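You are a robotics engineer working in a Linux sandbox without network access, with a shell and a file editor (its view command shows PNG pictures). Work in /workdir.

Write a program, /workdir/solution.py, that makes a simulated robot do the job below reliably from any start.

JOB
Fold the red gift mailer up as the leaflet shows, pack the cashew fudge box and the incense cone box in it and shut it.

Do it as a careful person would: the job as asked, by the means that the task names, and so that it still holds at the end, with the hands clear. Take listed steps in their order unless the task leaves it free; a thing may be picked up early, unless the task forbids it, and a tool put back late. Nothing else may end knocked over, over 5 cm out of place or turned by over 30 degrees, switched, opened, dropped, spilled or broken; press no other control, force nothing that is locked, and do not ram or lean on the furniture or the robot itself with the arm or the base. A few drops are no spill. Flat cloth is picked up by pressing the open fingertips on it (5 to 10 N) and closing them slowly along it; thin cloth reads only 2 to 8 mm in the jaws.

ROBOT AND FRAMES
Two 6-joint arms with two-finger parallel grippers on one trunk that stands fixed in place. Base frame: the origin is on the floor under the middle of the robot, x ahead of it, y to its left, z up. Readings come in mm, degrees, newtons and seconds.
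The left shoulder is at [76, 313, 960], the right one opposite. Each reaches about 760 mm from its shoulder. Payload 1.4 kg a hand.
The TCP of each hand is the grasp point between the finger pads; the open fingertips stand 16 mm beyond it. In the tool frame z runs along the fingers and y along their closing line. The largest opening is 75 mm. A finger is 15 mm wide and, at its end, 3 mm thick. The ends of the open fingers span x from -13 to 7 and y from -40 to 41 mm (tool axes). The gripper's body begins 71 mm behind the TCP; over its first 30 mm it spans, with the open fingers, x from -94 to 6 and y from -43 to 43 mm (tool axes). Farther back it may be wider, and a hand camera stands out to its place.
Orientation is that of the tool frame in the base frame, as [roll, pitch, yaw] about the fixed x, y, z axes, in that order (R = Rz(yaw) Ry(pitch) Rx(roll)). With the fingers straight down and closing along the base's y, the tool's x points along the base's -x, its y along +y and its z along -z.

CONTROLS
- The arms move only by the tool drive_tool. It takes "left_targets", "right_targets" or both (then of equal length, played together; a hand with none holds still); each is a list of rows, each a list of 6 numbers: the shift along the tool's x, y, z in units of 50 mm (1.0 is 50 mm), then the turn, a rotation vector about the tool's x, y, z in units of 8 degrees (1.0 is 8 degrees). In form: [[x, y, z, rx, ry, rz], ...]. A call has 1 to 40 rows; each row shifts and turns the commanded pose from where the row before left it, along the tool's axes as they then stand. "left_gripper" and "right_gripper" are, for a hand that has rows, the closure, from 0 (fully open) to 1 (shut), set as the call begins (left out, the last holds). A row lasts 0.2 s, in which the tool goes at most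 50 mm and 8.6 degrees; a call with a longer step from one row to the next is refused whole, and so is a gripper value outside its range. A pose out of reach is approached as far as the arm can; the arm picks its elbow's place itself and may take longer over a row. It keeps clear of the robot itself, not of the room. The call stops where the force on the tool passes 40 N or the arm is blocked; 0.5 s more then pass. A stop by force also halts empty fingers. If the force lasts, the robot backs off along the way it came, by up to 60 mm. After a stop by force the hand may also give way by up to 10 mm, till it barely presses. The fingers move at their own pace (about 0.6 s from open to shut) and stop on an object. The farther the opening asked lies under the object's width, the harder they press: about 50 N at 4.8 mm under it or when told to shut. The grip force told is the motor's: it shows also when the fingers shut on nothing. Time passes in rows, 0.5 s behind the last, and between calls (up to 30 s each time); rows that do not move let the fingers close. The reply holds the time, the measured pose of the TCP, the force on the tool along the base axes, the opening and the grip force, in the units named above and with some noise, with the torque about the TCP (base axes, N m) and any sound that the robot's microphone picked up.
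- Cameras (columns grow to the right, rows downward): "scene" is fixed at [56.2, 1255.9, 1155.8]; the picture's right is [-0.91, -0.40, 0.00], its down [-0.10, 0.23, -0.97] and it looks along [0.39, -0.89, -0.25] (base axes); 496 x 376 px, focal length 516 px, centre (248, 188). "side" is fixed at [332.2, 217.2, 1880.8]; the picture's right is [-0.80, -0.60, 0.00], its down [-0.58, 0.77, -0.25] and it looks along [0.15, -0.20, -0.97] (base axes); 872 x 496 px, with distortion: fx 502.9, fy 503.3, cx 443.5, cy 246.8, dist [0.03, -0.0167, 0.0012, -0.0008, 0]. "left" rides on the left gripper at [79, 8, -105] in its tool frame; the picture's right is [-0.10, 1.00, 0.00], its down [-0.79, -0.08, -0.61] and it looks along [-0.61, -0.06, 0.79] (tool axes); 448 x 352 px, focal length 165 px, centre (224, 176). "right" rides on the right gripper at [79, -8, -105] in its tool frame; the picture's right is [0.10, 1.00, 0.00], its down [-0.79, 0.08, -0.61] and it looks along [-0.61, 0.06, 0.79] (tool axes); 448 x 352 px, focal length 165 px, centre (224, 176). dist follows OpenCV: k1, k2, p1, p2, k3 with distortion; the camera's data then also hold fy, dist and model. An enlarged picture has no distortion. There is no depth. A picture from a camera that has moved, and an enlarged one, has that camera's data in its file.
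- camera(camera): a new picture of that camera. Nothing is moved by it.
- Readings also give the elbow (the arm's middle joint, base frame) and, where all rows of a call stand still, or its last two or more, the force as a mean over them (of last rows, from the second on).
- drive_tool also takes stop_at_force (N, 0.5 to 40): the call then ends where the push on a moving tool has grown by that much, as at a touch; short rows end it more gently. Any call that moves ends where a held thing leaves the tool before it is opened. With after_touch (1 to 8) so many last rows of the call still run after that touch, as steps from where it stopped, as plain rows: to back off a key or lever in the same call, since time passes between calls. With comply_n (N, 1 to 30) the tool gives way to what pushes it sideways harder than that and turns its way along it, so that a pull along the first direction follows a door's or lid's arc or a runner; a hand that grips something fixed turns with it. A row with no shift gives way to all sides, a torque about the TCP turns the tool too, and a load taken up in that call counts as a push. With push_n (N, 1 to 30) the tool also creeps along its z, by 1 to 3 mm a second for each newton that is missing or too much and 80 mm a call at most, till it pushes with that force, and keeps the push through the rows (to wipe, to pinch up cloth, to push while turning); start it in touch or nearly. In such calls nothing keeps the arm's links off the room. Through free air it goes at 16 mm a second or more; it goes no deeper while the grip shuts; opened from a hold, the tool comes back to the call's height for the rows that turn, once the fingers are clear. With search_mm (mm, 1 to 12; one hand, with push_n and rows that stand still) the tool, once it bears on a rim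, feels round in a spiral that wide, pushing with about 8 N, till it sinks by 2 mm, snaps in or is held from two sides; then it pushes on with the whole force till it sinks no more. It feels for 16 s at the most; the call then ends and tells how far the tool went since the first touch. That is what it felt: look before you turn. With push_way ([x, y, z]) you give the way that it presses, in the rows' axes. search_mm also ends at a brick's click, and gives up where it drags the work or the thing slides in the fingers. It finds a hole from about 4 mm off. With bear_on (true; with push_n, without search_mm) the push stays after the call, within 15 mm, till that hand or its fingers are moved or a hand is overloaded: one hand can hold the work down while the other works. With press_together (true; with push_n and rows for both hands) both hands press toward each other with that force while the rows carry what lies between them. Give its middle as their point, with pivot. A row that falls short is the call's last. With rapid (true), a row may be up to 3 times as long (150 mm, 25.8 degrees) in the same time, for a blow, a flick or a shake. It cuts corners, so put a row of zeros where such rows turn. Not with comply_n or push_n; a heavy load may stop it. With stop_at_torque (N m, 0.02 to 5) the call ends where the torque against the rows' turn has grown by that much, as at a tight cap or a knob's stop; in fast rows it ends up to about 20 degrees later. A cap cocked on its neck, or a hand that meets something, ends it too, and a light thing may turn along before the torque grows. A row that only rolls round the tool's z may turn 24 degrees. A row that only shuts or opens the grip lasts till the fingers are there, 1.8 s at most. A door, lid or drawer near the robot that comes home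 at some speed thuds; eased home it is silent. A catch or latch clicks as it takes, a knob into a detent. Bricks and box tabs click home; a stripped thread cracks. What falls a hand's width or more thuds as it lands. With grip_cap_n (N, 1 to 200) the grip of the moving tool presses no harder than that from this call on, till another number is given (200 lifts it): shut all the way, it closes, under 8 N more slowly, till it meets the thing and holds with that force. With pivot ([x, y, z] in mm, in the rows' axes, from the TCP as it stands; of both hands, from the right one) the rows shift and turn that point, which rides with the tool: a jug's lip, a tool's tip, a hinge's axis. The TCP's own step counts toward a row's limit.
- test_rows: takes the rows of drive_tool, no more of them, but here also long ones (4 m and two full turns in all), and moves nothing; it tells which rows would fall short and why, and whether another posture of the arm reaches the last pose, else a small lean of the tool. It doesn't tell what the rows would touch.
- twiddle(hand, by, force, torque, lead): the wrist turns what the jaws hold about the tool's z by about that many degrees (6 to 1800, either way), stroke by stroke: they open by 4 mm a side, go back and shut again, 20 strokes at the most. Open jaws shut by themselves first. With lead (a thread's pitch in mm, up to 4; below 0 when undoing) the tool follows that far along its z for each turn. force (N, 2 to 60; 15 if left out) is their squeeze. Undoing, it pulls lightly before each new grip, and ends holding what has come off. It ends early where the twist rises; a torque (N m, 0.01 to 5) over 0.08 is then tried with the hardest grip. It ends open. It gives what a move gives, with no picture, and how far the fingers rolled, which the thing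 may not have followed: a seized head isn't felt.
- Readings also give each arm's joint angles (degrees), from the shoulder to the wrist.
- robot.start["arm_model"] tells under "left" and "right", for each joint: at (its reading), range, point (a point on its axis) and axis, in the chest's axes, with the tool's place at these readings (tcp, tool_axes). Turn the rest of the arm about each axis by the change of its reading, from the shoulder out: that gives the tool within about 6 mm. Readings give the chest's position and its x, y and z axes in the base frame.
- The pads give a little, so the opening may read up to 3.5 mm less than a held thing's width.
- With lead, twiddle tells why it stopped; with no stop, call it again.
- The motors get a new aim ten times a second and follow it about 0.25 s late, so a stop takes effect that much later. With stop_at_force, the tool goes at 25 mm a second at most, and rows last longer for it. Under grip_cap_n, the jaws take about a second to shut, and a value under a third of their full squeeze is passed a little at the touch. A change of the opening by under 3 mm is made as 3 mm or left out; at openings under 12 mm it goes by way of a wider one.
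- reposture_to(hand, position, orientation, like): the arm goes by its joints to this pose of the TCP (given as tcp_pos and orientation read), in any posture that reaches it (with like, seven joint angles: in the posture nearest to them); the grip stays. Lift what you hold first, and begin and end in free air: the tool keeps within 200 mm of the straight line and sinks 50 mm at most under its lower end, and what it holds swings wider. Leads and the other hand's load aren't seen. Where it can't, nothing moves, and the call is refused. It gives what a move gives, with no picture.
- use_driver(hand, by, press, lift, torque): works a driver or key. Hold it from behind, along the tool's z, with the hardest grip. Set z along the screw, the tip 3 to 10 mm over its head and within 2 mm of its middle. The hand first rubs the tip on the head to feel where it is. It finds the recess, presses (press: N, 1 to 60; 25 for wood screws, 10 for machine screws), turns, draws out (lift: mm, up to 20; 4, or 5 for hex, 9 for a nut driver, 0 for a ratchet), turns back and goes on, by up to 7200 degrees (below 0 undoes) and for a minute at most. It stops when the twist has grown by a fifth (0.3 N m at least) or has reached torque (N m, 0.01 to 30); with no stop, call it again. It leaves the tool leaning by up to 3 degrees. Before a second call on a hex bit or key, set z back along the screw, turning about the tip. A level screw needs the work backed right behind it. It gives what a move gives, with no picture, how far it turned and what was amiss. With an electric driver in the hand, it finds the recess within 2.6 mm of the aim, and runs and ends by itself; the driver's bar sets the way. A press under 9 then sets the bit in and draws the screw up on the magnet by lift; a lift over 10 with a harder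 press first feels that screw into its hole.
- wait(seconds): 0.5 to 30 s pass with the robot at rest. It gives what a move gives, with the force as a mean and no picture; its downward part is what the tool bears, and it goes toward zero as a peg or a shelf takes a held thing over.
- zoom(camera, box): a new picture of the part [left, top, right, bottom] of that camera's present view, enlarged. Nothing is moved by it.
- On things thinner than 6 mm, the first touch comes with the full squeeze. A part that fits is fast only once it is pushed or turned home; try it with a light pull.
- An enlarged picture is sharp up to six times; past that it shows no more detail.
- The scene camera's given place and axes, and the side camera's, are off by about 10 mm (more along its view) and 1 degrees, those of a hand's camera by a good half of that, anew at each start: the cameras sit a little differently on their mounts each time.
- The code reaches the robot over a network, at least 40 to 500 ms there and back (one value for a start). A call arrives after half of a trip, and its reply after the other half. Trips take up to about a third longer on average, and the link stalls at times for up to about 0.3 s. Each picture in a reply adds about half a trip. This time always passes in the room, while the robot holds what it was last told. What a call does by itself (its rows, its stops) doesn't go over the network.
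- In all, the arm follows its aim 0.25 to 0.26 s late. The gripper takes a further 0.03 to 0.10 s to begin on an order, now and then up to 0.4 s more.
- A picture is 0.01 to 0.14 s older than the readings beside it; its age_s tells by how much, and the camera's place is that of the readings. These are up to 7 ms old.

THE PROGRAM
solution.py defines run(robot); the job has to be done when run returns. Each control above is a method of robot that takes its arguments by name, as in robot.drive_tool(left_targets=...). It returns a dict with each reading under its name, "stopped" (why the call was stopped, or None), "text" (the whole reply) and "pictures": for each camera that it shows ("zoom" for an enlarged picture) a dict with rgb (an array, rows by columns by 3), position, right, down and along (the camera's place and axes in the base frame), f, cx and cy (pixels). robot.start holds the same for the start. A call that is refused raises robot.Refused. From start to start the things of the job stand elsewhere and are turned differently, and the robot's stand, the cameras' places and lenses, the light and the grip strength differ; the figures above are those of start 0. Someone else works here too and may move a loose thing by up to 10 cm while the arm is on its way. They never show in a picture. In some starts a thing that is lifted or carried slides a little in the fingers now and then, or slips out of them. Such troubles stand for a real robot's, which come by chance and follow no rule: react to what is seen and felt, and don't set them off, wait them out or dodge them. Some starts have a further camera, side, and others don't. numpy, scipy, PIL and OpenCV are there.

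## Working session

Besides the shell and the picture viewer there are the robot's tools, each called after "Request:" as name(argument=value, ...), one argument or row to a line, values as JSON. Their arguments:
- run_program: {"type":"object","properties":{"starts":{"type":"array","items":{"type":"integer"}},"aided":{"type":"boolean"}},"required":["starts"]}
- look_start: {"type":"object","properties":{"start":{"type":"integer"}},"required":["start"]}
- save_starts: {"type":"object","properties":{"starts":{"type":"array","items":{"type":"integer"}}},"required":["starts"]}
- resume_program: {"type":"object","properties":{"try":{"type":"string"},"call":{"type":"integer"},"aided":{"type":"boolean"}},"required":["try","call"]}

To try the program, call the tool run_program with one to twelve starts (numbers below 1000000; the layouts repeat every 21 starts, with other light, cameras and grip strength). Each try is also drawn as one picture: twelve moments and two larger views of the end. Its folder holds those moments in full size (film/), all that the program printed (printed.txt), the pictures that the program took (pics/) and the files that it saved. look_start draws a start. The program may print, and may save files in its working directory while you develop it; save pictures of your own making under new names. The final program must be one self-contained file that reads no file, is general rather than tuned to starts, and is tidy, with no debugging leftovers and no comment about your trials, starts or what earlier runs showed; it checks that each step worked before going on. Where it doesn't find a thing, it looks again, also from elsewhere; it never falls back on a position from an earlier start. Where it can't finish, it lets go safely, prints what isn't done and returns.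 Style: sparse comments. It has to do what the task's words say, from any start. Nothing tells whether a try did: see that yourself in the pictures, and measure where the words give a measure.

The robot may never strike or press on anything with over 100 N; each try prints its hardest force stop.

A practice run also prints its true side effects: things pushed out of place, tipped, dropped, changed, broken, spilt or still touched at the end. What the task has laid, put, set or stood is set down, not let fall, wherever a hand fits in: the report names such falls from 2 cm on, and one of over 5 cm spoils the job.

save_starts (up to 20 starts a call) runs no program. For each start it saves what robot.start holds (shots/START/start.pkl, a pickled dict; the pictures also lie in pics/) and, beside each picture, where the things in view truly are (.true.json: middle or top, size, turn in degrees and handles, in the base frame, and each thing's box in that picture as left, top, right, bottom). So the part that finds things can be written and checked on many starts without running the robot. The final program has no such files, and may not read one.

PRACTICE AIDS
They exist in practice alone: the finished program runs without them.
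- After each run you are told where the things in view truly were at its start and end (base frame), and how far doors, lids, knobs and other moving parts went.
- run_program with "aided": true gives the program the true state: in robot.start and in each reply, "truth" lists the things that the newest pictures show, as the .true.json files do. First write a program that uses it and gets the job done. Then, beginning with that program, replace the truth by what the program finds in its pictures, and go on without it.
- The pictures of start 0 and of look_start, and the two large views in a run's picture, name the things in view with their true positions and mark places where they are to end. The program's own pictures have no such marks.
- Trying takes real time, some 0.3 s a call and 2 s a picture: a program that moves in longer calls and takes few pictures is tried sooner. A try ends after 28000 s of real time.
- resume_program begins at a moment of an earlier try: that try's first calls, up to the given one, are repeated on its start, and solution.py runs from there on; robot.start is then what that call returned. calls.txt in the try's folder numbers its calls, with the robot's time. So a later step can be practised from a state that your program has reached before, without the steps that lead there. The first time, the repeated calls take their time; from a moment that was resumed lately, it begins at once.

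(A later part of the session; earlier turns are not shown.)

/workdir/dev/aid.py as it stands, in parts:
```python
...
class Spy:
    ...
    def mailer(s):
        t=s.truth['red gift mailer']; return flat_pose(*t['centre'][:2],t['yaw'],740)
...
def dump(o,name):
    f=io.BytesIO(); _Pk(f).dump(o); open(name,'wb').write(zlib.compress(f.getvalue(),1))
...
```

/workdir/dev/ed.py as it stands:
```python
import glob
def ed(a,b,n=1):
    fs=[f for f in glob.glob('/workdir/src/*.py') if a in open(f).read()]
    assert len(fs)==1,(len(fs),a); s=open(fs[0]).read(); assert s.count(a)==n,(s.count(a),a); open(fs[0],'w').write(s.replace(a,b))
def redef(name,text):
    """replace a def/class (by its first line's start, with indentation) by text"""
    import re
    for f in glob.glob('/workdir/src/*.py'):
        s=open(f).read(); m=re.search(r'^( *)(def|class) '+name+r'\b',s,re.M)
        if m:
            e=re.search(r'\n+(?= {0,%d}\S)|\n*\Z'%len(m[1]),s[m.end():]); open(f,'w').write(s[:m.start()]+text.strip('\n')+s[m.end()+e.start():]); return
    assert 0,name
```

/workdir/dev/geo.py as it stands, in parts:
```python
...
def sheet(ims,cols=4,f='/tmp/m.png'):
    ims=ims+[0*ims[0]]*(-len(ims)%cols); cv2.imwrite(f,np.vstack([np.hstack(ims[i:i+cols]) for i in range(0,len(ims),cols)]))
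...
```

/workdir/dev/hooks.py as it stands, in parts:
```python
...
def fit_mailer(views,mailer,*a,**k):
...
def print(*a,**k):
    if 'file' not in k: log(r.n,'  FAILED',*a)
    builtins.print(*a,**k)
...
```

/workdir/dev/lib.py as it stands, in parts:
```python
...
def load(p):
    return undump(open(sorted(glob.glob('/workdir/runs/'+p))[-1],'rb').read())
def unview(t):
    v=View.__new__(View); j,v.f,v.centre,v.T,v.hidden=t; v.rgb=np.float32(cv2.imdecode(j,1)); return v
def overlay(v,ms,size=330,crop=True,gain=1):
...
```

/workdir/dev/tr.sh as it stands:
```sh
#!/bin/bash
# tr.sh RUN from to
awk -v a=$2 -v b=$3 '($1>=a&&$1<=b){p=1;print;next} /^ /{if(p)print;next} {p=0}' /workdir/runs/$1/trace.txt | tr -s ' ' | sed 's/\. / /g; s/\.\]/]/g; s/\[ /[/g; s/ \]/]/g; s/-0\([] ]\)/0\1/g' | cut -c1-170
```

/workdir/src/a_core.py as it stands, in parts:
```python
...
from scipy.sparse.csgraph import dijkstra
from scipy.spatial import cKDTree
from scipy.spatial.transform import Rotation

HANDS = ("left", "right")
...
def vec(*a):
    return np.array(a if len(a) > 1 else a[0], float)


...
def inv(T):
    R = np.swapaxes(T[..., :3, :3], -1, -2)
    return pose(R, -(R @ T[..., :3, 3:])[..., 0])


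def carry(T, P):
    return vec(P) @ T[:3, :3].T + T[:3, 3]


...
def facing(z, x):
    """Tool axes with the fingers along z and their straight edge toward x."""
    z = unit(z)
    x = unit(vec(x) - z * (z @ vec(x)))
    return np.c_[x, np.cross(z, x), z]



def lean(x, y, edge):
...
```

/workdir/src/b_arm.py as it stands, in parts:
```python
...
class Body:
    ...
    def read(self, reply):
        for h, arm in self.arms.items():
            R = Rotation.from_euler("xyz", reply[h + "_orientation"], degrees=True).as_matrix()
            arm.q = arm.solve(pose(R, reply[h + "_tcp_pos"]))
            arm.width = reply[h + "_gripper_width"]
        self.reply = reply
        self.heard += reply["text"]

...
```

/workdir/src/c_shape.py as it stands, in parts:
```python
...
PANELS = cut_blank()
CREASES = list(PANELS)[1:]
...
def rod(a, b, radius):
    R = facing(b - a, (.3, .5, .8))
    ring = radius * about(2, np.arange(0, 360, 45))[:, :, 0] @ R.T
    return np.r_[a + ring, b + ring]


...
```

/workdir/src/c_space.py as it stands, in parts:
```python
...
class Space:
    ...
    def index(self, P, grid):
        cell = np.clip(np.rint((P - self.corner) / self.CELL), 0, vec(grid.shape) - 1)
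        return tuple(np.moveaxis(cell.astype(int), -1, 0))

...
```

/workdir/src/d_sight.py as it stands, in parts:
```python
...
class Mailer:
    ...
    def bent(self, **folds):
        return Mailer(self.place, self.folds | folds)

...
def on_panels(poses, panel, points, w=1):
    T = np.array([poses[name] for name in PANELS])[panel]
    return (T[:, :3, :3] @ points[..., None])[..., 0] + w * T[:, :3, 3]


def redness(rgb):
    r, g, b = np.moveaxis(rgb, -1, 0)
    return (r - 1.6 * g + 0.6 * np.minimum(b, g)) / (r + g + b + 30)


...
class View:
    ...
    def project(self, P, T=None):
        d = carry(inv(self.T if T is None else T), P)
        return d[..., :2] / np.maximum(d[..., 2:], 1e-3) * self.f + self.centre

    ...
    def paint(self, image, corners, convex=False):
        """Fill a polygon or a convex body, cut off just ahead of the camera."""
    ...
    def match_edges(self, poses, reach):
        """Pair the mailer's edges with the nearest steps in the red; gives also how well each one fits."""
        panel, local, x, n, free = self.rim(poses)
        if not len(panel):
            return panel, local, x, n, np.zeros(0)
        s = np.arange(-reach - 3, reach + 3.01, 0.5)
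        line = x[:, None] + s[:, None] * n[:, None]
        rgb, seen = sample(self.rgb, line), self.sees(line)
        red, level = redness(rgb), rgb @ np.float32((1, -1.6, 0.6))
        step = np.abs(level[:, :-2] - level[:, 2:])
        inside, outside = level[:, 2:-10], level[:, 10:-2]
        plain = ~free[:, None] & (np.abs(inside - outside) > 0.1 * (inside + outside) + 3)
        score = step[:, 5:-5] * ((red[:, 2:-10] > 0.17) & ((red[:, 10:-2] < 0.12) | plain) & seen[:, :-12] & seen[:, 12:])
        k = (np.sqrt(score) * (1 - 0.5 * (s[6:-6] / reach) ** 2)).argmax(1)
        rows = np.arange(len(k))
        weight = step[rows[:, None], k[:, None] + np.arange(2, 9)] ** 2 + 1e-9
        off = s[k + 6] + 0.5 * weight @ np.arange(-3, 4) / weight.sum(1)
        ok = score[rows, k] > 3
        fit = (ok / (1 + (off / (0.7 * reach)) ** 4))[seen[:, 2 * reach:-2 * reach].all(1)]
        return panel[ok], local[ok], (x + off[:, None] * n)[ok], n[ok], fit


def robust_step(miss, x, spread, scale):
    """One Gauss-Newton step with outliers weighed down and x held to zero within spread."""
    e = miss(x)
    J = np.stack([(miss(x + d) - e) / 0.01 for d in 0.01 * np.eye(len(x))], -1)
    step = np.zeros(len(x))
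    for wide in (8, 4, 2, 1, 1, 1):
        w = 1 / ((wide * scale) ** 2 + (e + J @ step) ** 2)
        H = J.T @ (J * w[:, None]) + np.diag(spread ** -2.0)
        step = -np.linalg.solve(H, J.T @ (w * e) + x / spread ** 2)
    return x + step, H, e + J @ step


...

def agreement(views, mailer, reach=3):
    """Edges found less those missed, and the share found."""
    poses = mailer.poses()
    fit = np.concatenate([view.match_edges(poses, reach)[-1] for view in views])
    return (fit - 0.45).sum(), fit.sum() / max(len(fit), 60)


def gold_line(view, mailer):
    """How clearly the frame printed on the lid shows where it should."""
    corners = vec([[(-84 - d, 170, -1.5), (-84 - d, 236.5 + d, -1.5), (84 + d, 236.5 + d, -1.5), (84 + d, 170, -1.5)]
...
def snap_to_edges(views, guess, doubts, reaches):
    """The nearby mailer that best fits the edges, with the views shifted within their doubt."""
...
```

View /tmp/m.png

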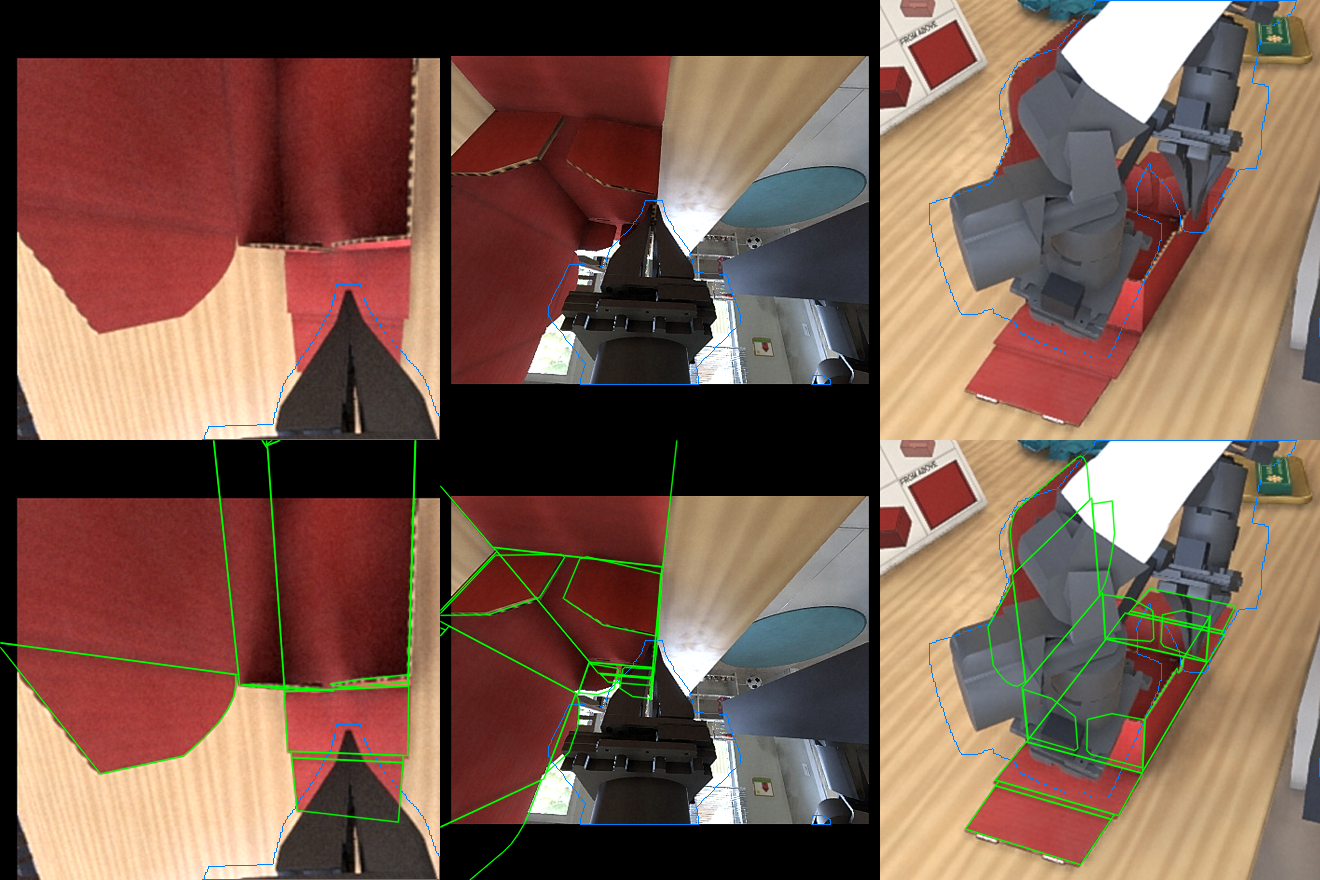

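View /tmp/m2.png

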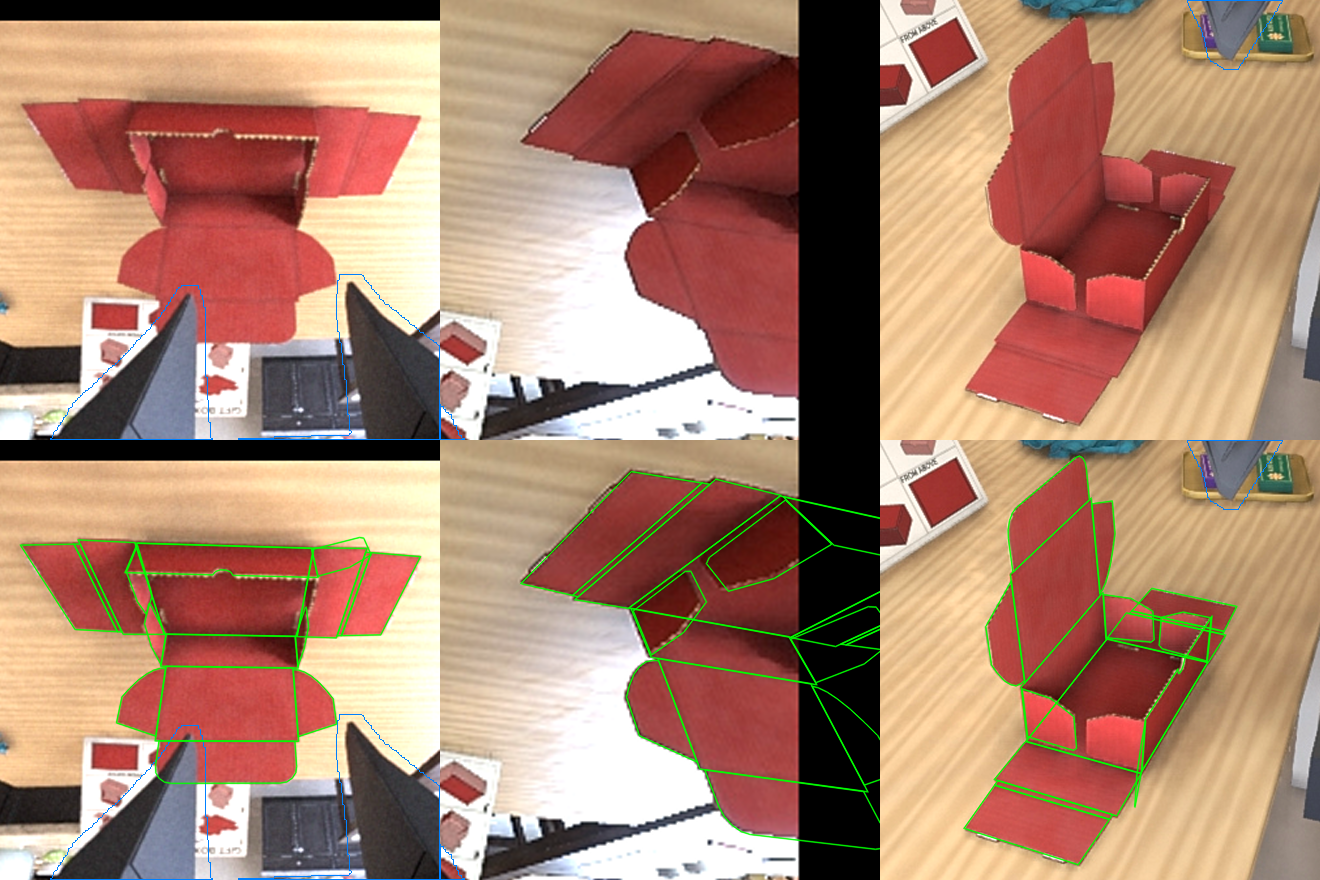

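```bash
cd /workdir; cp -r src old/src_096; nproc; cat > dev/t_margin.py <<'E'
# t_margin.py build | VARIANT : margin of the true fold angle over the best wrong one, per view
import sys,os
os.environ['OMP_NUM_THREADS']=os.environ['OPENBLAS_NUM_THREADS']='1'
exec(open('/workdir/dev/lib.py').read()); cv2.setNumThreads(1)
EXP={'F':19,'B':25}
def case(f):
    d=load(f); V=[unview(t) for t in d['views']]
    for v,F in zip(V,d['force']+[14,14]): v.doubt=1.2+F/5
    return d,V
def build(f):
    d=load(f); un=list(d['args'][0])
    if not un: return
    d,V=case(f); t=d['true']; name=un[0]
    if t is None:
        if not f.startswith('096'): return
        t=d['guess']
        if name[:3]=='ear': t=t.bent(**{name:87})
    elif name not in d['seen']: return
    doubts={k:4 for k in CREASES if abs(t.folds[k])>3}|{name:6}
    S,m=snap_to_edges(V,t,doubts,(20,14,9,6,4))
    return f,d['step'],name,m.place,m.folds,[v.T for v in S]
def one(c):
    f,step,name,place,folds,Ts=c; d,V=case(f); m=Mailer(place,folds)
    for v,T in zip(V,Ts): v.T=T
    A=np.r_[folds[name],np.linspace(-70*name.startswith('ear'),110,31)]
    S=vec([[SCORE(v,m.bent(**{name:a}),name) for a in A] for v in V]); near=abs(A-A[0])<10; far=abs(A-A[0])>18
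    return [f,step,name]+[(s[near].max()-s[far].max(),A[far][s[far].argmax()]) for s in (S[:3].sum(0),S.sum(0))]
SCORE=lambda v,m,name: agreement([v],m,5)[0]
if __name__=='__main__':
    from multiprocessing import Pool
    if sys.argv[1]=='build':
        fs=[f[14:] for r in ('086','093','095','096') for f in sorted(glob.glob(f'/workdir/runs/{r}_*/fit_*.bin'))]
        C=[c for c in Pool(2).map(build,fs,4) if c]; pickle.dump(C,open('/workdir/dev/margin.pkl','wb')); print(len(C))
    else:
        if os.path.exists(sys.argv[1]): exec(open(sys.argv[1]).read())
        steps=eval(sys.argv[2]); C=[c for c in pickle.load(open('/workdir/dev/margin.pkl','rb')) if c[1] in steps]
        O=Pool(2).map(one,C,2)
        for s in steps:
            o=[x for x in O if x[1]==s]; M=vec([x[3:] for x in o])
            print(s,o[0][2],len(o),'noside',np.quantile(M[:,0,0],(0,.05,.2,.5)),'all',np.quantile(M[:,1,0],(0,.05,.2,.5)),' '.join(f'{x[0][:3]}{x[0][9:-13]}/{x[0][-7:-4]}:{x[3][0]:.0f}@{x[3][1]:.0f}' for x in sorted(o,key=lambda x:x[3][0])[:4]))
E
time python3 dev/t_margin.py build; time python3 dev/t_margin.py - 'range(6,10)'
```

```text
2
749
6 earBR 48 noside [-57.    9.8  10.9  12.6] all [-57.    9.8  16.8  23.5] 096640/223:-57@-4 096640/211:-53@-4 096631/193:10@62 096640/244:10@62
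7 earFR 50 noside [-12.7  -6.5  -2.9   3.6] all [-12.7  -6.5   1.4   7.4] 096640/259:-13@-4 086333/297:-11@-4 086323/206:-7@-4 093420/259:-6@-4
8 earBL 46 noside [ 9.7 14.1 18.3 24.5] all [17.  19.3 24.  31. ] 086320/285:10@104 095518/242:12@98 093420/297:14@62 095508/254:15@104
9 earFL 57 noside [-12.4  -7.6  -5.1  -0.5] all [-12.4  -7.7  -1.7   3.1] 096641/392:-12@-4 096641/344:-9@-4 093325/293:-8@-34 096641/274:-8@-16
real	0m42.347s
user	1m18.814s
sys	0m1.886s

real	0m25.071s
user	0m48.780s
sys	0m0.414s
```

```bash
cd /workdir && cat > /tmp/v.py <<'E'
import sys; sys.argv=['']; __name__='x'
exec(open('/workdir/dev/t_margin.py').read())
C={c[0]:c for c in pickle.load(open('/workdir/dev/margin.pkl','rb'))}
ims=[]
for f in ('096_start640/fit_0259.bin','086_start333/fit_0297.bin','093_start325/fit_0293.bin','096_start640/fit_0211.bin'):
    _,step,name,place,folds,Ts=C[f]; d,V=case(f); m=Mailer(place,folds)
    for v,T in zip(V,Ts): v.T=T
    class Z:
        def dots(s): return np.r_[m.dots([name]),m.bent(**{name:-20}).dots([name])]
    row=[overlay(v,[Z()],size=330,gain=1.3) for v in V]; ims+=row+[0*row[0]]*(4-len(row))
sheet(ims,4)
E
python3 /tmp/v.py
```

```text
(no output)
```

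View /tmp/m.png

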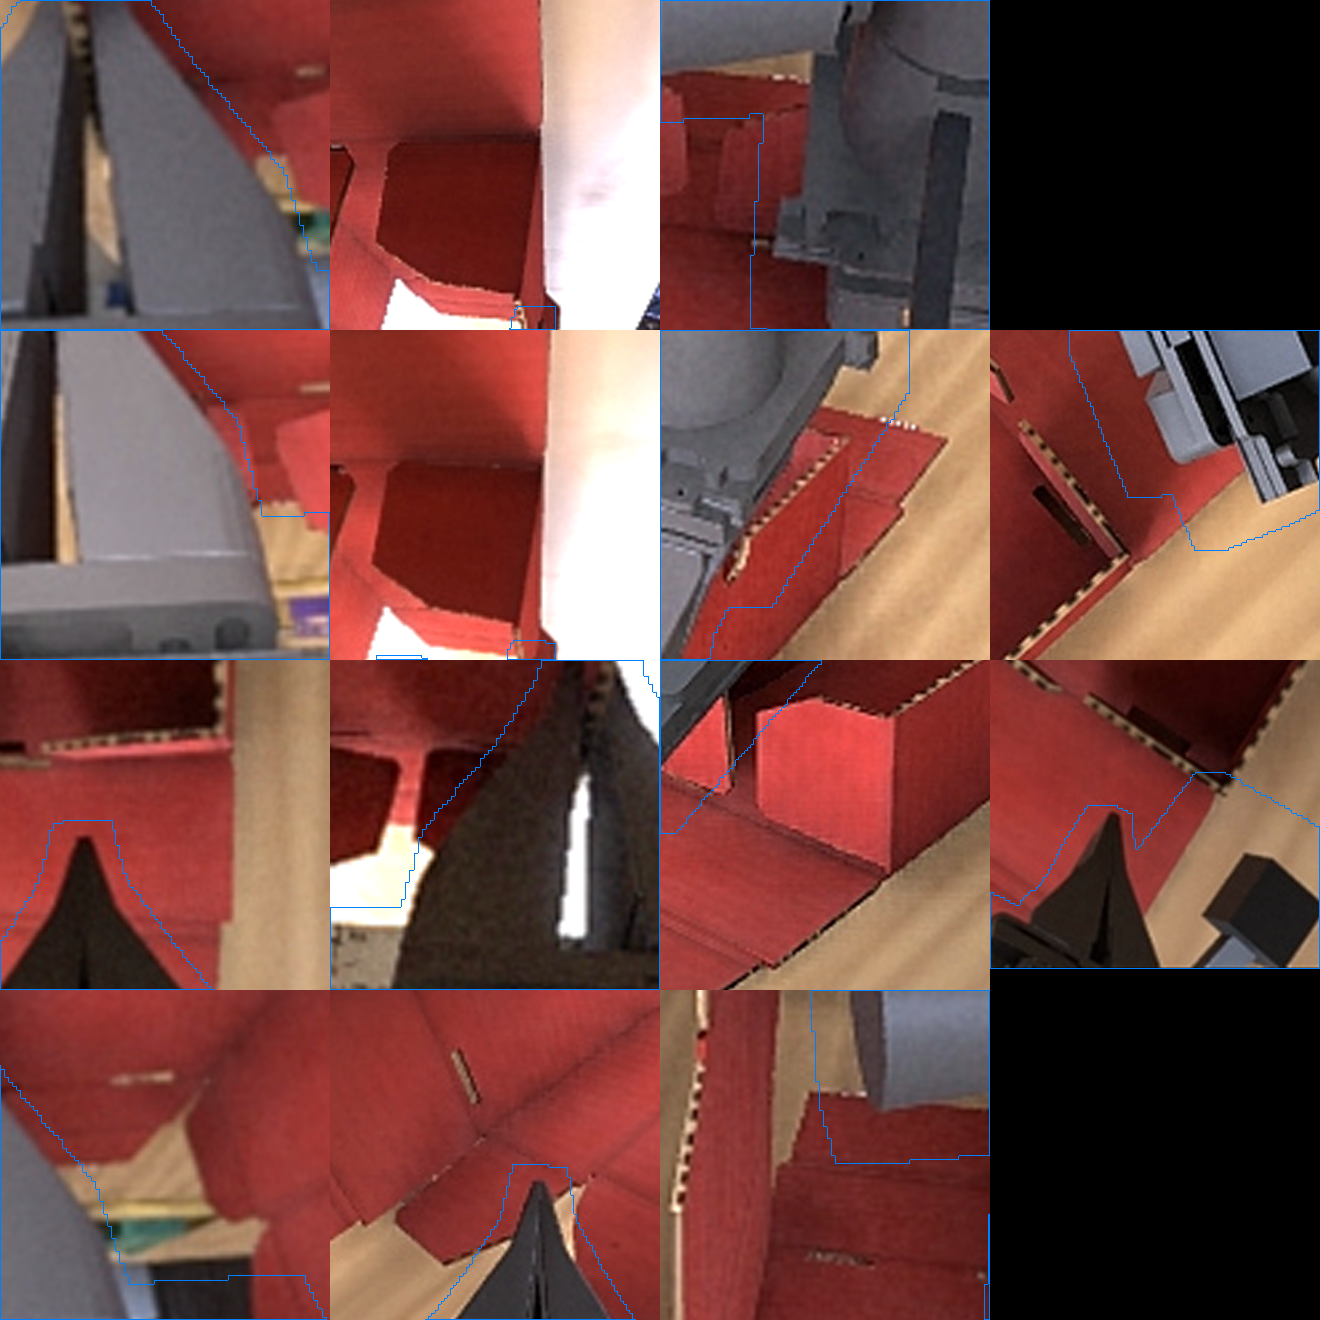

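```bash
cd /workdir && python3 - <<'E'
exec(open('/workdir/dev/ed.py').read())
ed('''        ok = score[rows, k] > 3
        fit = (ok / (1 + (off / (0.7 * reach)) ** 4))[seen[:, 2 * reach:-2 * reach].all(1)]
        return panel[ok], local[ok], (x + off[:, None] * n)[ok], n[ok], fit
''','''        ok = score[rows, k] > 3
        x, clear = x + (ok * off)[:, None] * n, seen[:, 2 * reach:-2 * reach].all(1)
        spacing = 5 * self.f / carry(inv(self.T), on_panels(poses, panel, local))[:, 2]
        return panel[ok], local[ok], x[ok], n[ok], np.c_[x, spacing, ok / (1 + (off / (0.7 * reach)) ** 4)][clear]
''')
ed('''            return panel, local, x, n, np.zeros(0)
''','''            return panel, local, x, n, np.zeros((0, 4))
''')
ed('''gives also how well each one fits."""''','''gives also each one's pixel, size and fit."""''')
redef('agreement','''def agreement(views, mailer, reach=3):
    """Edges found less those missed, and the share found; edges that fall together in a picture count once."""
    poses, found, sought = mailer.poses(), 0, 0
    for view in views:
        x, size, fit = np.hsplit(view.match_edges(poses, reach)[-1], (2, 3))
        weight = 1 / np.maximum(1 - cdist(x, x) / size, 0).sum(1)
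        found, sought = found + weight @ fit.ravel(), sought + weight.sum()
    return found - 0.45 * sought, found / max(sought, 45)
''')
ed('''from scipy.spatial import cKDTree
''','''from scipy.spatial import cKDTree
from scipy.spatial.distance import cdist
''')
ed('''    return np.c_[x, np.cross(z, x), z]


''','''    return np.c_[x, np.cross(z, x), z]

''')
E
grep -n "match_edges" src/*.py; grep -n -B4 -A3 "^def lean(" src/a_core.py; grep -n -A14 "^def agreement" src/d_sight.py; time python3 dev/t_margin.py - 'range(6,10)'
```

```text
src/d_sight.py:131:    def match_edges(self, poses, reach):
src/d_sight.py:170:        panel, local, found, n, sought = view.match_edges(poses, reach)
src/d_sight.py:215:        x, size, fit = np.hsplit(view.match_edges(poses, reach)[-1], (2, 3))
src/d_sight.py:251:        matches = [view.match_edges(mailer.poses(), reach) for view in shifted]
114-    x = unit(vec(x) - z * (z @ vec(x)))
115-    return np.c_[x, np.cross(z, x), z]
116-
117-
118:def lean(x, y, edge):
119-    """Tool axes: fingers down, their ends tilted toward x and y, their straight edge facing a bearing."""
120-    return rot((y, -x, 0)) @ about(2, edge) @ facing(-EZ, EX)
121-
211:def agreement(views, mailer, reach=3):
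212-    """Edges found less those missed, and the share found; edges that fall together in a picture count once."""
213-    poses, found, sought = mailer.poses(), 0, 0
214-    for view in views:
215-        x, size, fit = np.hsplit(view.match_edges(poses, reach)[-1], (2, 3))
216-        weight = 1 / np.maximum(1 - cdist(x, x) / size, 0).sum(1)
217-        found, sought = found + weight @ fit.ravel(), sought + weight.sum()
218-    return found - 0.45 * sought, found / max(sought, 45)
219-
220-
221-def gold_line(view, mailer):
222-    """How clearly the frame printed on the lid shows where it should."""
223-    corners = vec([[(-84 - d, 170, -1.5), (-84 - d, 236.5 + d, -1.5), (84 + d, 236.5 + d, -1.5), (84 + d, 170, -1.5)]
224-                   for d in (-5.5, -1.7, 0, 1.7, 5.5)])
225-    xy = view.project(carry(mailer.poses()["lid"], np.linspace(corners[:, :-1], corners[:, 1:], 25, axis=1)))
6 earBR 48 noside [-39.    7.4   8.9  10.4] all [-39.    7.5  14.4  17.9] 096640/223:-39@-4 096640/211:-28@-4 096631/193:7@56 086320/240:8@62
7 earFR 50 noside [-3.2 -0.3  1.8  5.1] all [-1.7  0.8  4.3  8.2] 095517/236:-3@-4 093420/259:-2@-4 096640/259:-1@-4 086321/251:0@110
8 earBL 46 noside [ 7.8 10.5 14.9 19.2] all [14.3 15.3 18.7 25. ] 086320/285:8@104 095523/266:10@62 093420/297:10@62 095518/242:11@98
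9 earFL 57 noside [-1.4  2.5  3.6  5.7] all [-1.4  2.9  4.9 10.9] 096641/392:-1@-16 096641/274:2@-16 093436/280:2@-22 096631/287:3@-28
real	0m28.299s
user	0m55.100s
sys	0m0.442s
```

```bash
cd /workdir && cat > /tmp/v.py <<'E'
import sys; args=sys.argv[1:]; sys.argv=['']; __name__='x'
exec(open('/workdir/dev/t_margin.py').read())
C={c[0]:c for c in pickle.load(open('/workdir/dev/margin.pkl','rb'))}
ims=[]
for a in args:
    r,n,i,w=a.replace('/',':').split(':'); f=f'{r[:3]}_start{r[3:]}/fit_0{n}.bin'
    _,step,name,place,folds,Ts=C[f]; d,V=case(f); m=Mailer(place,folds)
    for v,T in zip(V,Ts): v.T=T
    v=V[int(i)]; ms=[m,m.bent(**{name:float(w)})]; xy=v.project(np.r_[ms[0].dots([name]),ms[1].dots([name])]); size=330
    H,W=v.hidden.shape; xy=np.clip(xy,0,(W,H)); c=(xy.min(0)+xy.max(0))/2; h=max(np.ptp(xy,axis=0).max()/2+12,40); k=size/2/h
    A=np.array([[k,0,size/2-k*c[0]],[0,k,size/2-k*c[1]]])
    print(a,folds[name],[[round(agreement([u],mm,5)[0],1) for mm in ms] for u in V])
    for mm in ms:
        im=cv2.warpAffine(np.uint8(np.clip(v.rgb[...,::-1]*1.3,0,255)),A,(size,size),flags=cv2.INTER_CUBIC)
        for x,y,s,fit in v.match_edges(mm.poses(),5)[-1]: cv2.circle(im,tuple(np.int32(A@(x,y,1)).tolist()),2,(0,255,0) if fit>.7 else (0,255,255) if fit>0 else (255,0,0),-1)
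        ims.append(im)
sheet(ims,4)
E
python3 /tmp/v.py 095517/236:1:-4 093420/259:1:-4 096641/392:0:-16 096641/392:2:-16 096640/259:1:-4 093436/280:2:-22
```

```text
095517/236:1:-4 87.28282891198091 [[np.float64(30.9), np.float64(30.9)], [np.float64(61.0), np.float64(63.9)], [np.float64(80.0), np.float64(80.6)], [np.float64(101.5), np.float64(94.6)]]
093420/259:1:-4 86.94957974669246 [[np.float64(34.0), np.float64(34.0)], [np.float64(65.4), np.float64(67.6)], [np.float64(73.6), np.float64(74.8)], [np.float64(49.5), np.float64(49.5)]]
096641/392:0:-16 86.98785295727934 [[np.float64(55.9), np.float64(54.1)], [np.float64(36.6), np.float64(37.9)], [np.float64(45.2), np.float64(47.4)]]
096641/392:2:-16 86.98785295727934 [[np.float64(55.9), np.float64(54.1)], [np.float64(36.6), np.float64(37.9)], [np.float64(45.2), np.float64(47.4)]]
096640/259:1:-4 84.75707776107865 [[np.float64(23.5), np.float64(23.8)], [np.float64(78.5), np.float64(78.0)], [np.float64(49.9), np.float64(51.0)]]
093436/280:2:-22 87.19715150856368 [[np.float64(52.5), np.float64(46.5)], [np.float64(26.6), np.float64(26.6)], [np.float64(43.6), np.float64(47.2)], [np.float64(94.4), np.float64(88.6)]]
```

View /tmp/m.png

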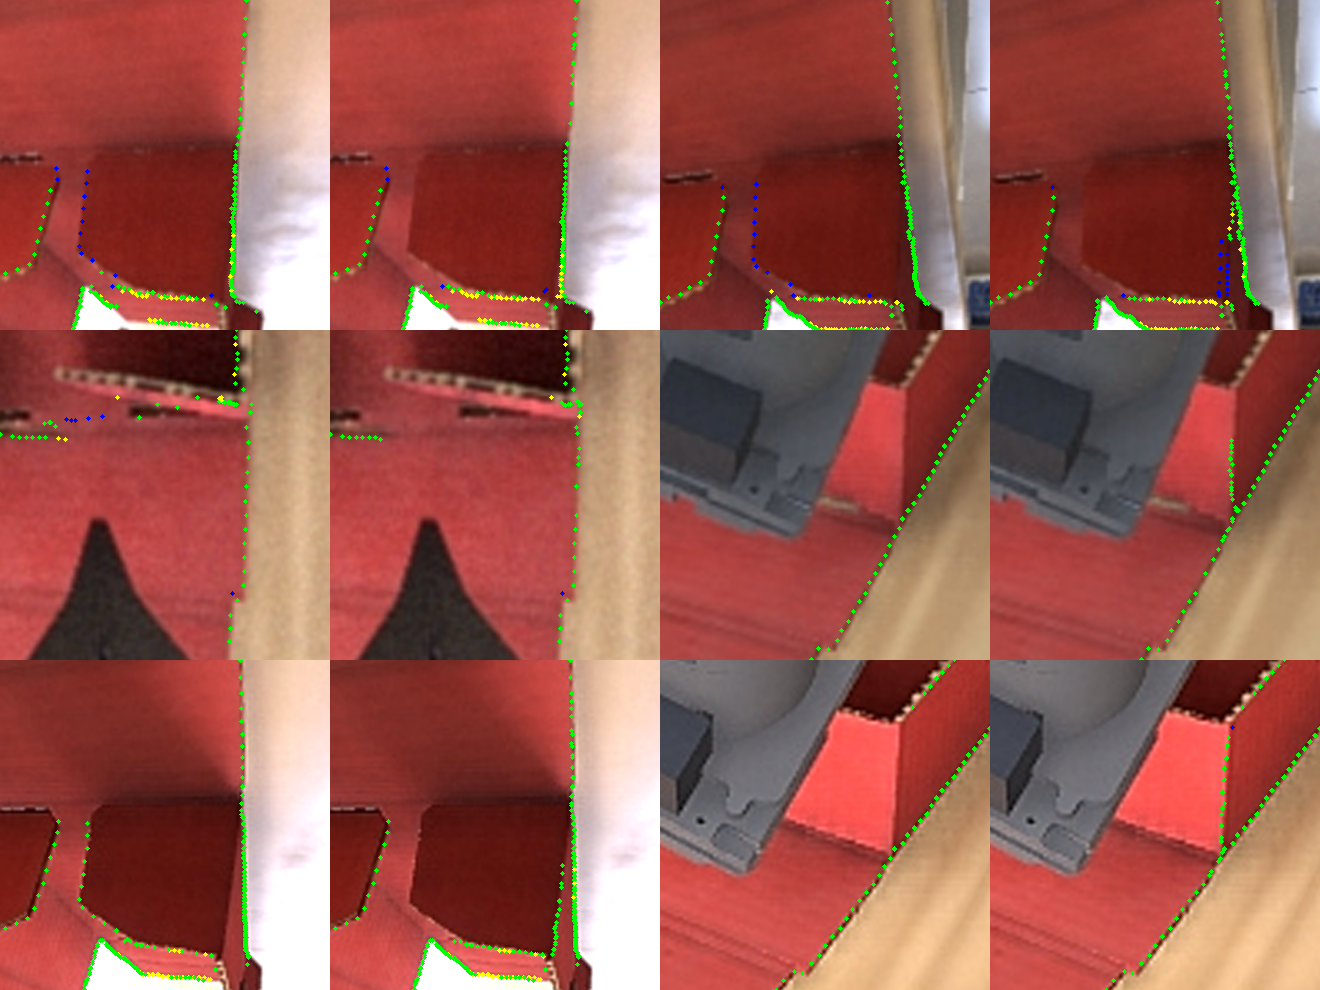

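```bash
cd /workdir && cat > /tmp/var1.py <<'E'
def SCORE(v,m,name):
    if not hasattr(v,'done'):
        _,hinge,axis,outline=PANELS[name]; t=(outline-hinge)@axis
        v.paint(v.hidden,carry(m.poses()[name],rod(hinge+t.min()*axis,hinge+t.max()*axis,1)),True); v.done=1
    return agreement([v],m,5)[0]
E
cat > /tmp/var2.py <<'E'
import inspect,textwrap
s=open('/workdir/src/d_sight.py').read(); s=s[s.index('    def match_edges'):s.index('def robust_step')]
old=s[s.index("        red, level = redness"):s.index("        score = step")]
new='''        red, level = redness(rgb), np.stack([rgb @ np.float32((1, -1.6, 0.6)), 0.7 * rgb[..., 0] * ~free[:, None]])
        step = np.abs(level[..., :-2] - level[..., 2:])
        step = np.maximum(step[0], step[1] * (np.minimum(red[:, :-2], red[:, 2:]) > 0.2))
        inside, outside = level[..., 2:-10], level[..., 10:-2]
        plain = ~free[:, None] & (np.abs(inside - outside) > 0.1 * (inside + outside) + 3).any(0)
'''
exec(textwrap.dedent(s.replace(old,new))); View.match_edges=match_edges
E
cat /tmp/var1.py /tmp/var2.py > /tmp/var3.py; for v in 1 2 3; do python3 dev/t_margin.py /tmp/var$v.py 'range(6,10)'; done
```

```text
6 earBR 48 noside [-33.4   7.1   8.5   9.8] all [-33.4   7.4  13.9  17.2] 096640/223:-33@-4 096640/211:-27@-4 096631/193:7@56 086320/240:8@56
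7 earFR 50 noside [-4.2 -1.7  1.5  5.4] all [-4.2  1.1  3.7  7.6] 093420/259:-4@-4 095517/236:-4@-4 095508/225:-2@-4 095516/224:-1@-4
8 earBL 46 noside [ 8.5 10.2 14.1 19.1] all [13.5 14.6 18.3 24.4] 086320/285:8@104 095508/254:10@104 095523/266:10@62 093420/297:10@62
9 earFL 57 noside [0.3 3.6 4.9 7.3] all [ 0.3  4.7  5.6 12.2] 096641/392:0@110 093425/293:3@110 086321/297:4@68 086324/297:4@-40
6 earBR 48 noside [-40.3   6.9   8.2  10.4] all [-40.3   7.7  14.   17.8] 096640/223:-40@-4 096640/211:-29@-4 096631/193:7@56 093436/219:7@62
7 earFR 50 noside [-2.9  1.3  3.7  5.8] all [-2.9  1.6  5.1 10.2] 093420/259:-3@-4 096640/259:-2@56 096641/198:1@68 095517/236:2@-4
8 earBL 46 noside [ 7.3 10.2 14.3 18.1] all [12.2 14.6 17.7 23.7] 086320/285:7@104 095518/242:9@98 095523/266:10@62 093420/297:10@62
9 earFL 57 noside [-1.5  2.   3.7  5.6] all [-1.5  2.5  5.2 10.1] 096641/392:-1@-16 093436/280:1@-22 096641/274:2@-16 096631/287:2@-28
6 earBR 48 noside [-33.4   6.6   7.3  10.1] all [-33.4   7.3  13.4  17.1] 096640/223:-33@-4 096640/211:-27@-4 093436/219:7@62 096631/193:7@56
7 earFR 50 noside [-3.8  1.6  3.9  5.9] all [-3.8  2.7  5.5 10.2] 093420/259:-4@-4 096640/259:1@-4 095517/236:2@-4 086319/235:2@-4
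8 earBL 46 noside [ 7.9  9.9 13.3 18. ] all [11.5 14.1 17.8 23.2] 086320/285:8@104 095518/242:9@98 095508/254:10@104 095523/266:10@62
9 earFL 57 noside [0.4 4.2 5.  7.1] all [ 0.4  4.6  5.8 12.2] 096641/392:0@110 086333/351:4@68 093425/293:4@110 096644/239:4@110
```

```bash
cd /workdir && cat > /tmp/var0.py <<'E'
SCORE=lambda v,m,name:(v.match_edges(m.poses(),5)[-1][:,3]-.45).sum()+(120*gold_line(v,m) if name=='lid' else 0)
E
cat > /tmp/var4.py <<'E'
SCORE=lambda v,m,name:agreement([v],m,5)[0]+(120*gold_line(v,m) if name=='lid' else 0)
E
for v in 0 4; do python3 dev/t_margin.py /tmp/var$v.py '(2,3,4,5,10,11,12,13,16,17,18,19)'; echo; done
cat > /tmp/v2.py <<'E'
import sys; sys.argv=['']; __name__='x'
exec(open('/workdir/dev/t_margin.py').read())
C={c[0]:c for c in pickle.load(open('/workdir/dev/margin.pkl','rb'))}
for s,n in ((641,252),(641,286),(641,321),(641,356),(631,264),(631,299),(640,271),(640,223),(640,211)):
    f=f'096_start{s}/fit_0{n}.bin'; d,V=case(f); m,q=fit_mailer(V,d['guess'],list(d['args'][0])); o=one(C[f]); print(s,n,o[3],m.folds[o[2]],q)
E
python3 /tmp/v2.py
```

```text
2 F 46 noside [ 85.4 105.6 114.2 134.9] all [ 85.4 105.7 137.1 158.3] 093421/106:85@0 086323/094:104@0 096650/093:105@37 095517/113:107@37
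3 B 46 noside [166.5 180.5 203.2 225. ] all [210.7 214.6 243.1 286.1] 093420/155:167@4 096635/134:175@4 093435/158:180@4 095517/132:183@4
4 B 46 noside [144.9 156.  164.9 185.6] all [158.8 173.5 202.4 270.2] 093420/181:145@73 095517/158:150@73 093438/161:155@73 096641/126:159@77
5 F 46 noside [39.3 42.5 53.4 63.7] all [ 53.   56.6  90.5 105.6] 095523/190:39@51 093438/191:40@55 086320/210:42@59 096632/178:43@55
10 outerR 45 noside [24.7 33.3 52.8 69.4] all [32.2 43.7 67.9 93.3] 095518/284:25@88 095508/296:26@88 096640/331:32@84 086333/376:38@88
11 outerR 48 noside [ 1.5 18.4 29.3 48.9] all [ 1.2 19.  36.8 62.7] 086333/417:2@99 086316/311:10@103 086323/306:18@103 096630/361:19@110
12 outerL 44 noside [20.9 28.3 44.1 60.9] all [41.4 44.4 61.6 87.5] 095508/357:21@92 093440/386:25@92 093420/399:28@92 086317/346:31@110
13 outerL 45 noside [41.8 46.8 55.9 68.8] all [42.1 55.6 74.5 94.9] 093420/427:42@110 093433/400:42@110 095522/378:46@110 093423/389:50@110
16 wingL 46 noside [ 4.7  7.3 16.1 30. ] all [ 6.6 17.2 31.2 44.1] 086331/527:5@48 096644/454:7@48 096645/494:7@48 093420/540:8@51
17 wingR 48 noside [14.2 16.1 17.3 23.6] all [14.2 20.5 30.1 40. ] 096631/572:14@22 095505/568:16@26 093435/590:16@29 093438/574:16@11
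18 tuck 44 noside [19.9 28.6 35.8 46. ] all [35.5 37.8 49.9 67.1] 086320/600:20@0 095508/578:24@7 093420/614:28@59 096630/609:29@59
19 lid 44 noside [ 37.5 126.5 172.5 208.1] all [ 37.5 119.7 185.1 233.1] 095522/581:37@81 096634/574:80@110 096640/629:126@110 096632/626:127@110

2 F 46 noside [ 66.9  87.3  99.  110.2] all [ 66.9  87.4 115.1 138.9] 096645/116:67@81 093421/106:71@0 096650/093:87@77 086321/127:89@37
3 B 46 noside [138.4 145.9 158.9 172.8] all [166.6 169.  208.5 236.5] 093420/155:138@0 093435/158:141@4 096635/134:145@4 095517/132:149@4
4 B 46 noside [126.2 138.5 145.8 161.6] all [138.4 152.8 177.4 212.8] 093420/181:126@73 095517/158:128@73 096641/126:138@77 093436/158:139@73
5 F 46 noside [37.1 42.2 50.6 56.2] all [45.6 52.3 73.  90.4] 095523/190:37@51 086320/210:42@59 093438/191:42@55 093425/200:42@59
10 outerR 45 noside [18.1 23.8 32.6 36.9] all [23.6 30.9 42.5 57.8] 095508/296:18@22 095518/284:21@88 096640/331:24@18 093425/318:24@22
11 outerR 48 noside [ 2.1  5.9 14.6 23.2] all [ 2.2  6.3 18.6 30.4] 086333/417:2@99 086323/306:5@103 086316/311:5@103 096630/361:7@110
12 outerL 44 noside [15.5 23.4 28.5 34.5] all [23.3 27.8 40.9 54.6] 095508/357:15@84 093440/386:23@77 096640/391:23@22 096635/369:24@81
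13 outerL 45 noside [15.4 20.9 26.4 32.2] all [20.1 24.9 33.7 48. ] 093420/427:15@110 096644/348:20@110 086324/426:21@110 095522/378:21@110
16 wingL 46 noside [ 8.4  9.9 15.9 25.7] all [ 9.6 16.5 23.  32. ] 086331/527:8@48 096645/494:10@48 096644/454:10@48 095523/534:10@44
17 wingR 48 noside [ 8.4 15.3 16.8 19.9] all [14.8 19.1 23.2 29.5] 093438/574:8@11 096631/572:15@22 093425/580:15@110 093438/625:15@110
18 tuck 44 noside [18.2 19.9 24.7 36.2] all [18.2 36.  42.3 57.9] 096640/601:18@4 086320/600:19@0 096630/609:20@22 095523/606:20@0
19 lid 44 noside [101.1 110.8 164.2 196.2] all [101.5 110.8 182.2 231.6] 096632/626:101@110 096634/574:101@110 095522/581:108@81 096640/629:124@110

641 252 (np.float64(9.696105145402157), np.float64(104.0)) 84.2305420416631 0.9385810160078623
641 286 (np.float64(13.209819921139342), np.float64(110.0)) 90.16607586814136 0.9380880432999801
641 321 (np.float64(11.448769078174678), np.float64(110.0)) 94.84027168450321 0.9341963946378447
641 356 (np.float64(10.861405259510036), np.float64(110.0)) 97.46858903055588 0.9296709202997627
631 264 (np.float64(6.093143569929111), np.float64(104.0)) 83.90923694139852 0.9255505134753953
631 299 (np.float64(6.925048685950685), np.float64(110.0)) 86.29033965411011 0.922976322609273
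640 271 (np.float64(13.22844189550915), np.float64(68.0)) 86.64073589580828 0.860256979384742
640 223 (np.float64(-38.98300601454247), np.float64(-4.0)) -3.430781394988554 0.863031286765068
640 211 (np.float64(-28.263066519962962), np.float64(-4.0)) -3.1918817609274477 0.7463750865063342
```

```bash
cd /workdir && (time python3 dev/t_fit.py '095_*' side) 2>&1 | tail -22 | cut -c1-150; sh dev/tr.sh 096_start640 184 211 | cut -c1-150; grep -A12 "== 5" runs/096_start640/log.txt | tail -3;  grep -B6 "== 6" runs/096_start640/log.txt; grep -B5 "== 5" runs/096_start640/log.txt
```

```text
095518/377 s13 q0.81 [-3. -1.] 0.1 earFL=81/90 earBL=82/90 topL=98/90
095518/555 s18 q0.86 [4. 1.] 0.0 wingR=92/99
095518/565 s18 q0.85 [ 5. -1.] 0.0 wingR=92/99
095518/570 s19 q0.90 [ 5. -0.] -0.1 wingR=92/99
095521/223 s7 q0.78 [-2.  1.] -0.2 earBL=-32/-38
095521/334 s11 q0.90 [-1. -1.] 0.7 earFR=81/90 earBR=82/90
095521/343 s12 q0.90 [-0. -3.] 0.4 earFL=82/88
095521/391 s13 q0.91 [-2. -1.] 0.7 earFL=81/90 earBL=80/90 topL=98/90
095522/138 s4 q0.90 [ 0. -1.] 0.4 F=15/18
095522/157 s4 q0.87 [0. 2.] -0.2 F=15/18
095522/329 s11 q0.83 [-1. -3.] 0.2 earFR=80/90 earBR=82/90 topR=97/90
095522/378 s13 q0.70 [-2.  1.] 0.1 earBL=82/90
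095523/203 s6 q0.76 [-1.  1.] -0.1 earFR=-6/-16
095523/347 s11 q0.78 [-1. -2.] -0.4 earFR=81/90 earBR=81/90 outerR=83/90
095523/360 s11 q0.86 [-1. -2.] -0.3 earFR=76/90 topR=111/90
095523/381 s12 q0.73 [-3. -4.] -0.0 F=94/91
095523/409 s13 q0.77 [-3. -0.] -0.1 earFL=82/90 earBL=81/90
531 time 0.25 off [3.  5.2] q [71.3 77.4 88.1]

real	1m10.733s
user	2m18.657s
sys	0m0.445s
184 6 park r [-115 -518 279] [-116 -517 281] [0 0 0] [0 0 -1] 75.0 0.1
185 6 travel l [-80 -61 86] [-82 -58 85] [0 0 0] [0 0 1] 40.1 0.1
189 6 pinch l [-60 -61 40] [-63 -60 38] [0 0 0] [0 0 1] 40.1 0.0
190 6 clamp l [-60 -61 40] [-62 -60 39] [0 0 0] [0 0 1] 2.5 53.7
191 6 fold_ear l [-134 104 40] [-133 105 40] [0 0 0] [0 0 0] 2.5 53.1
195 6 clamp l [-63 -62 40] [-65 -60 39] [0 0 -15] [0 0 -15] 2.5 53.3
196 6 travel r [128 123 32] [129 124 31] [0 0 0] [1 0 1] 0.0 41.3
197 6 fold_ear r [131 98 12] [133 99 9] [0 0 0] [0 0 1] 0.0 40.7
198 6 fold_ear r [141 85 13] [137 88 18] [0.1 -0.1 0] [1 -1 -1] 0.0 40.7
199 6 fold_ear r [145 70 14] [147 64 13] [0.1 -0.5 0] [0 0 0] 0.0 40.6
200 6 fold_ear r [143 55 15] [150 37 12] [-0.2 -0.9 0.1] [-3 2 0] 0.0 40.9
201 6 fold_ear r [137 41 17] [138 31 15] [-0.5 -0.9 0.1] [-2 2 0] 0.0 41.2
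202 6 fold_ear r [127 31 22] [123 29 23] [-0.8 -0.6 0] [0 1 1] 0.0 40.5
203 6 fold_ear r [114 25 24] [112 26 25] [-0.9 -0.4 0] [0 1 1] 0.0 40.7
204 6 fold_ear r [101 24 22] [99 22 23] [-1 0 0] [0 1 0] 0.0 40.9
205 6 fold_ear r [88 26 19] [86 27 22] [-0.9 0.3 0] [-1 2 0] 0.0 40.8
206 6 fold_ear r [76 32 16] [75 34 19] [-0.8 0.6 0] [-1 2 -1] 0.0 40.3
207 6 fold_ear r [68 42 13] [71 43 12] [-0.5 0.8 -0.1] [-4 3 -2] 0.0 40.7
208 6 fold_ear r [140 30 96] [138 30 97] [0 0 0] [1 0 1] 0.0 40.2
176   read 155/44.3 [-4. 24.]
177   read 167/39.9 [ 0.9 27.7]
183  look 439,192,-9 d14 q87 F=87 earFL=-15 earFR=-20
171   read 120/48.3 [-0.   4.8]
172   read 135/48.3 [-0.2  4.9]
175   read 149/44.5 [-5.4 17.2]
176   read 155/44.3 [-4. 24.]
177   read 167/39.9 [ 0.9 27.7]
183  look 439,192,-9 d14 q87 F=87 earFL=-15 earFR=-20
== 6 fold the back right ear in call 183 599s clock 396.0
146   read 144/53.3 [-5.9 17.5]
147   read 149/52.5 [-5.6 24.8]
148   read 155/52.0 [-3.7 31.6]
149   read 162/51.4 [ 0.2 35.4]
155  look 438,182,-7 d5 q82 B=94 earBL=-35 earBR=-39
== 5 stand the front wall up call 155 519s clock 343.8
```

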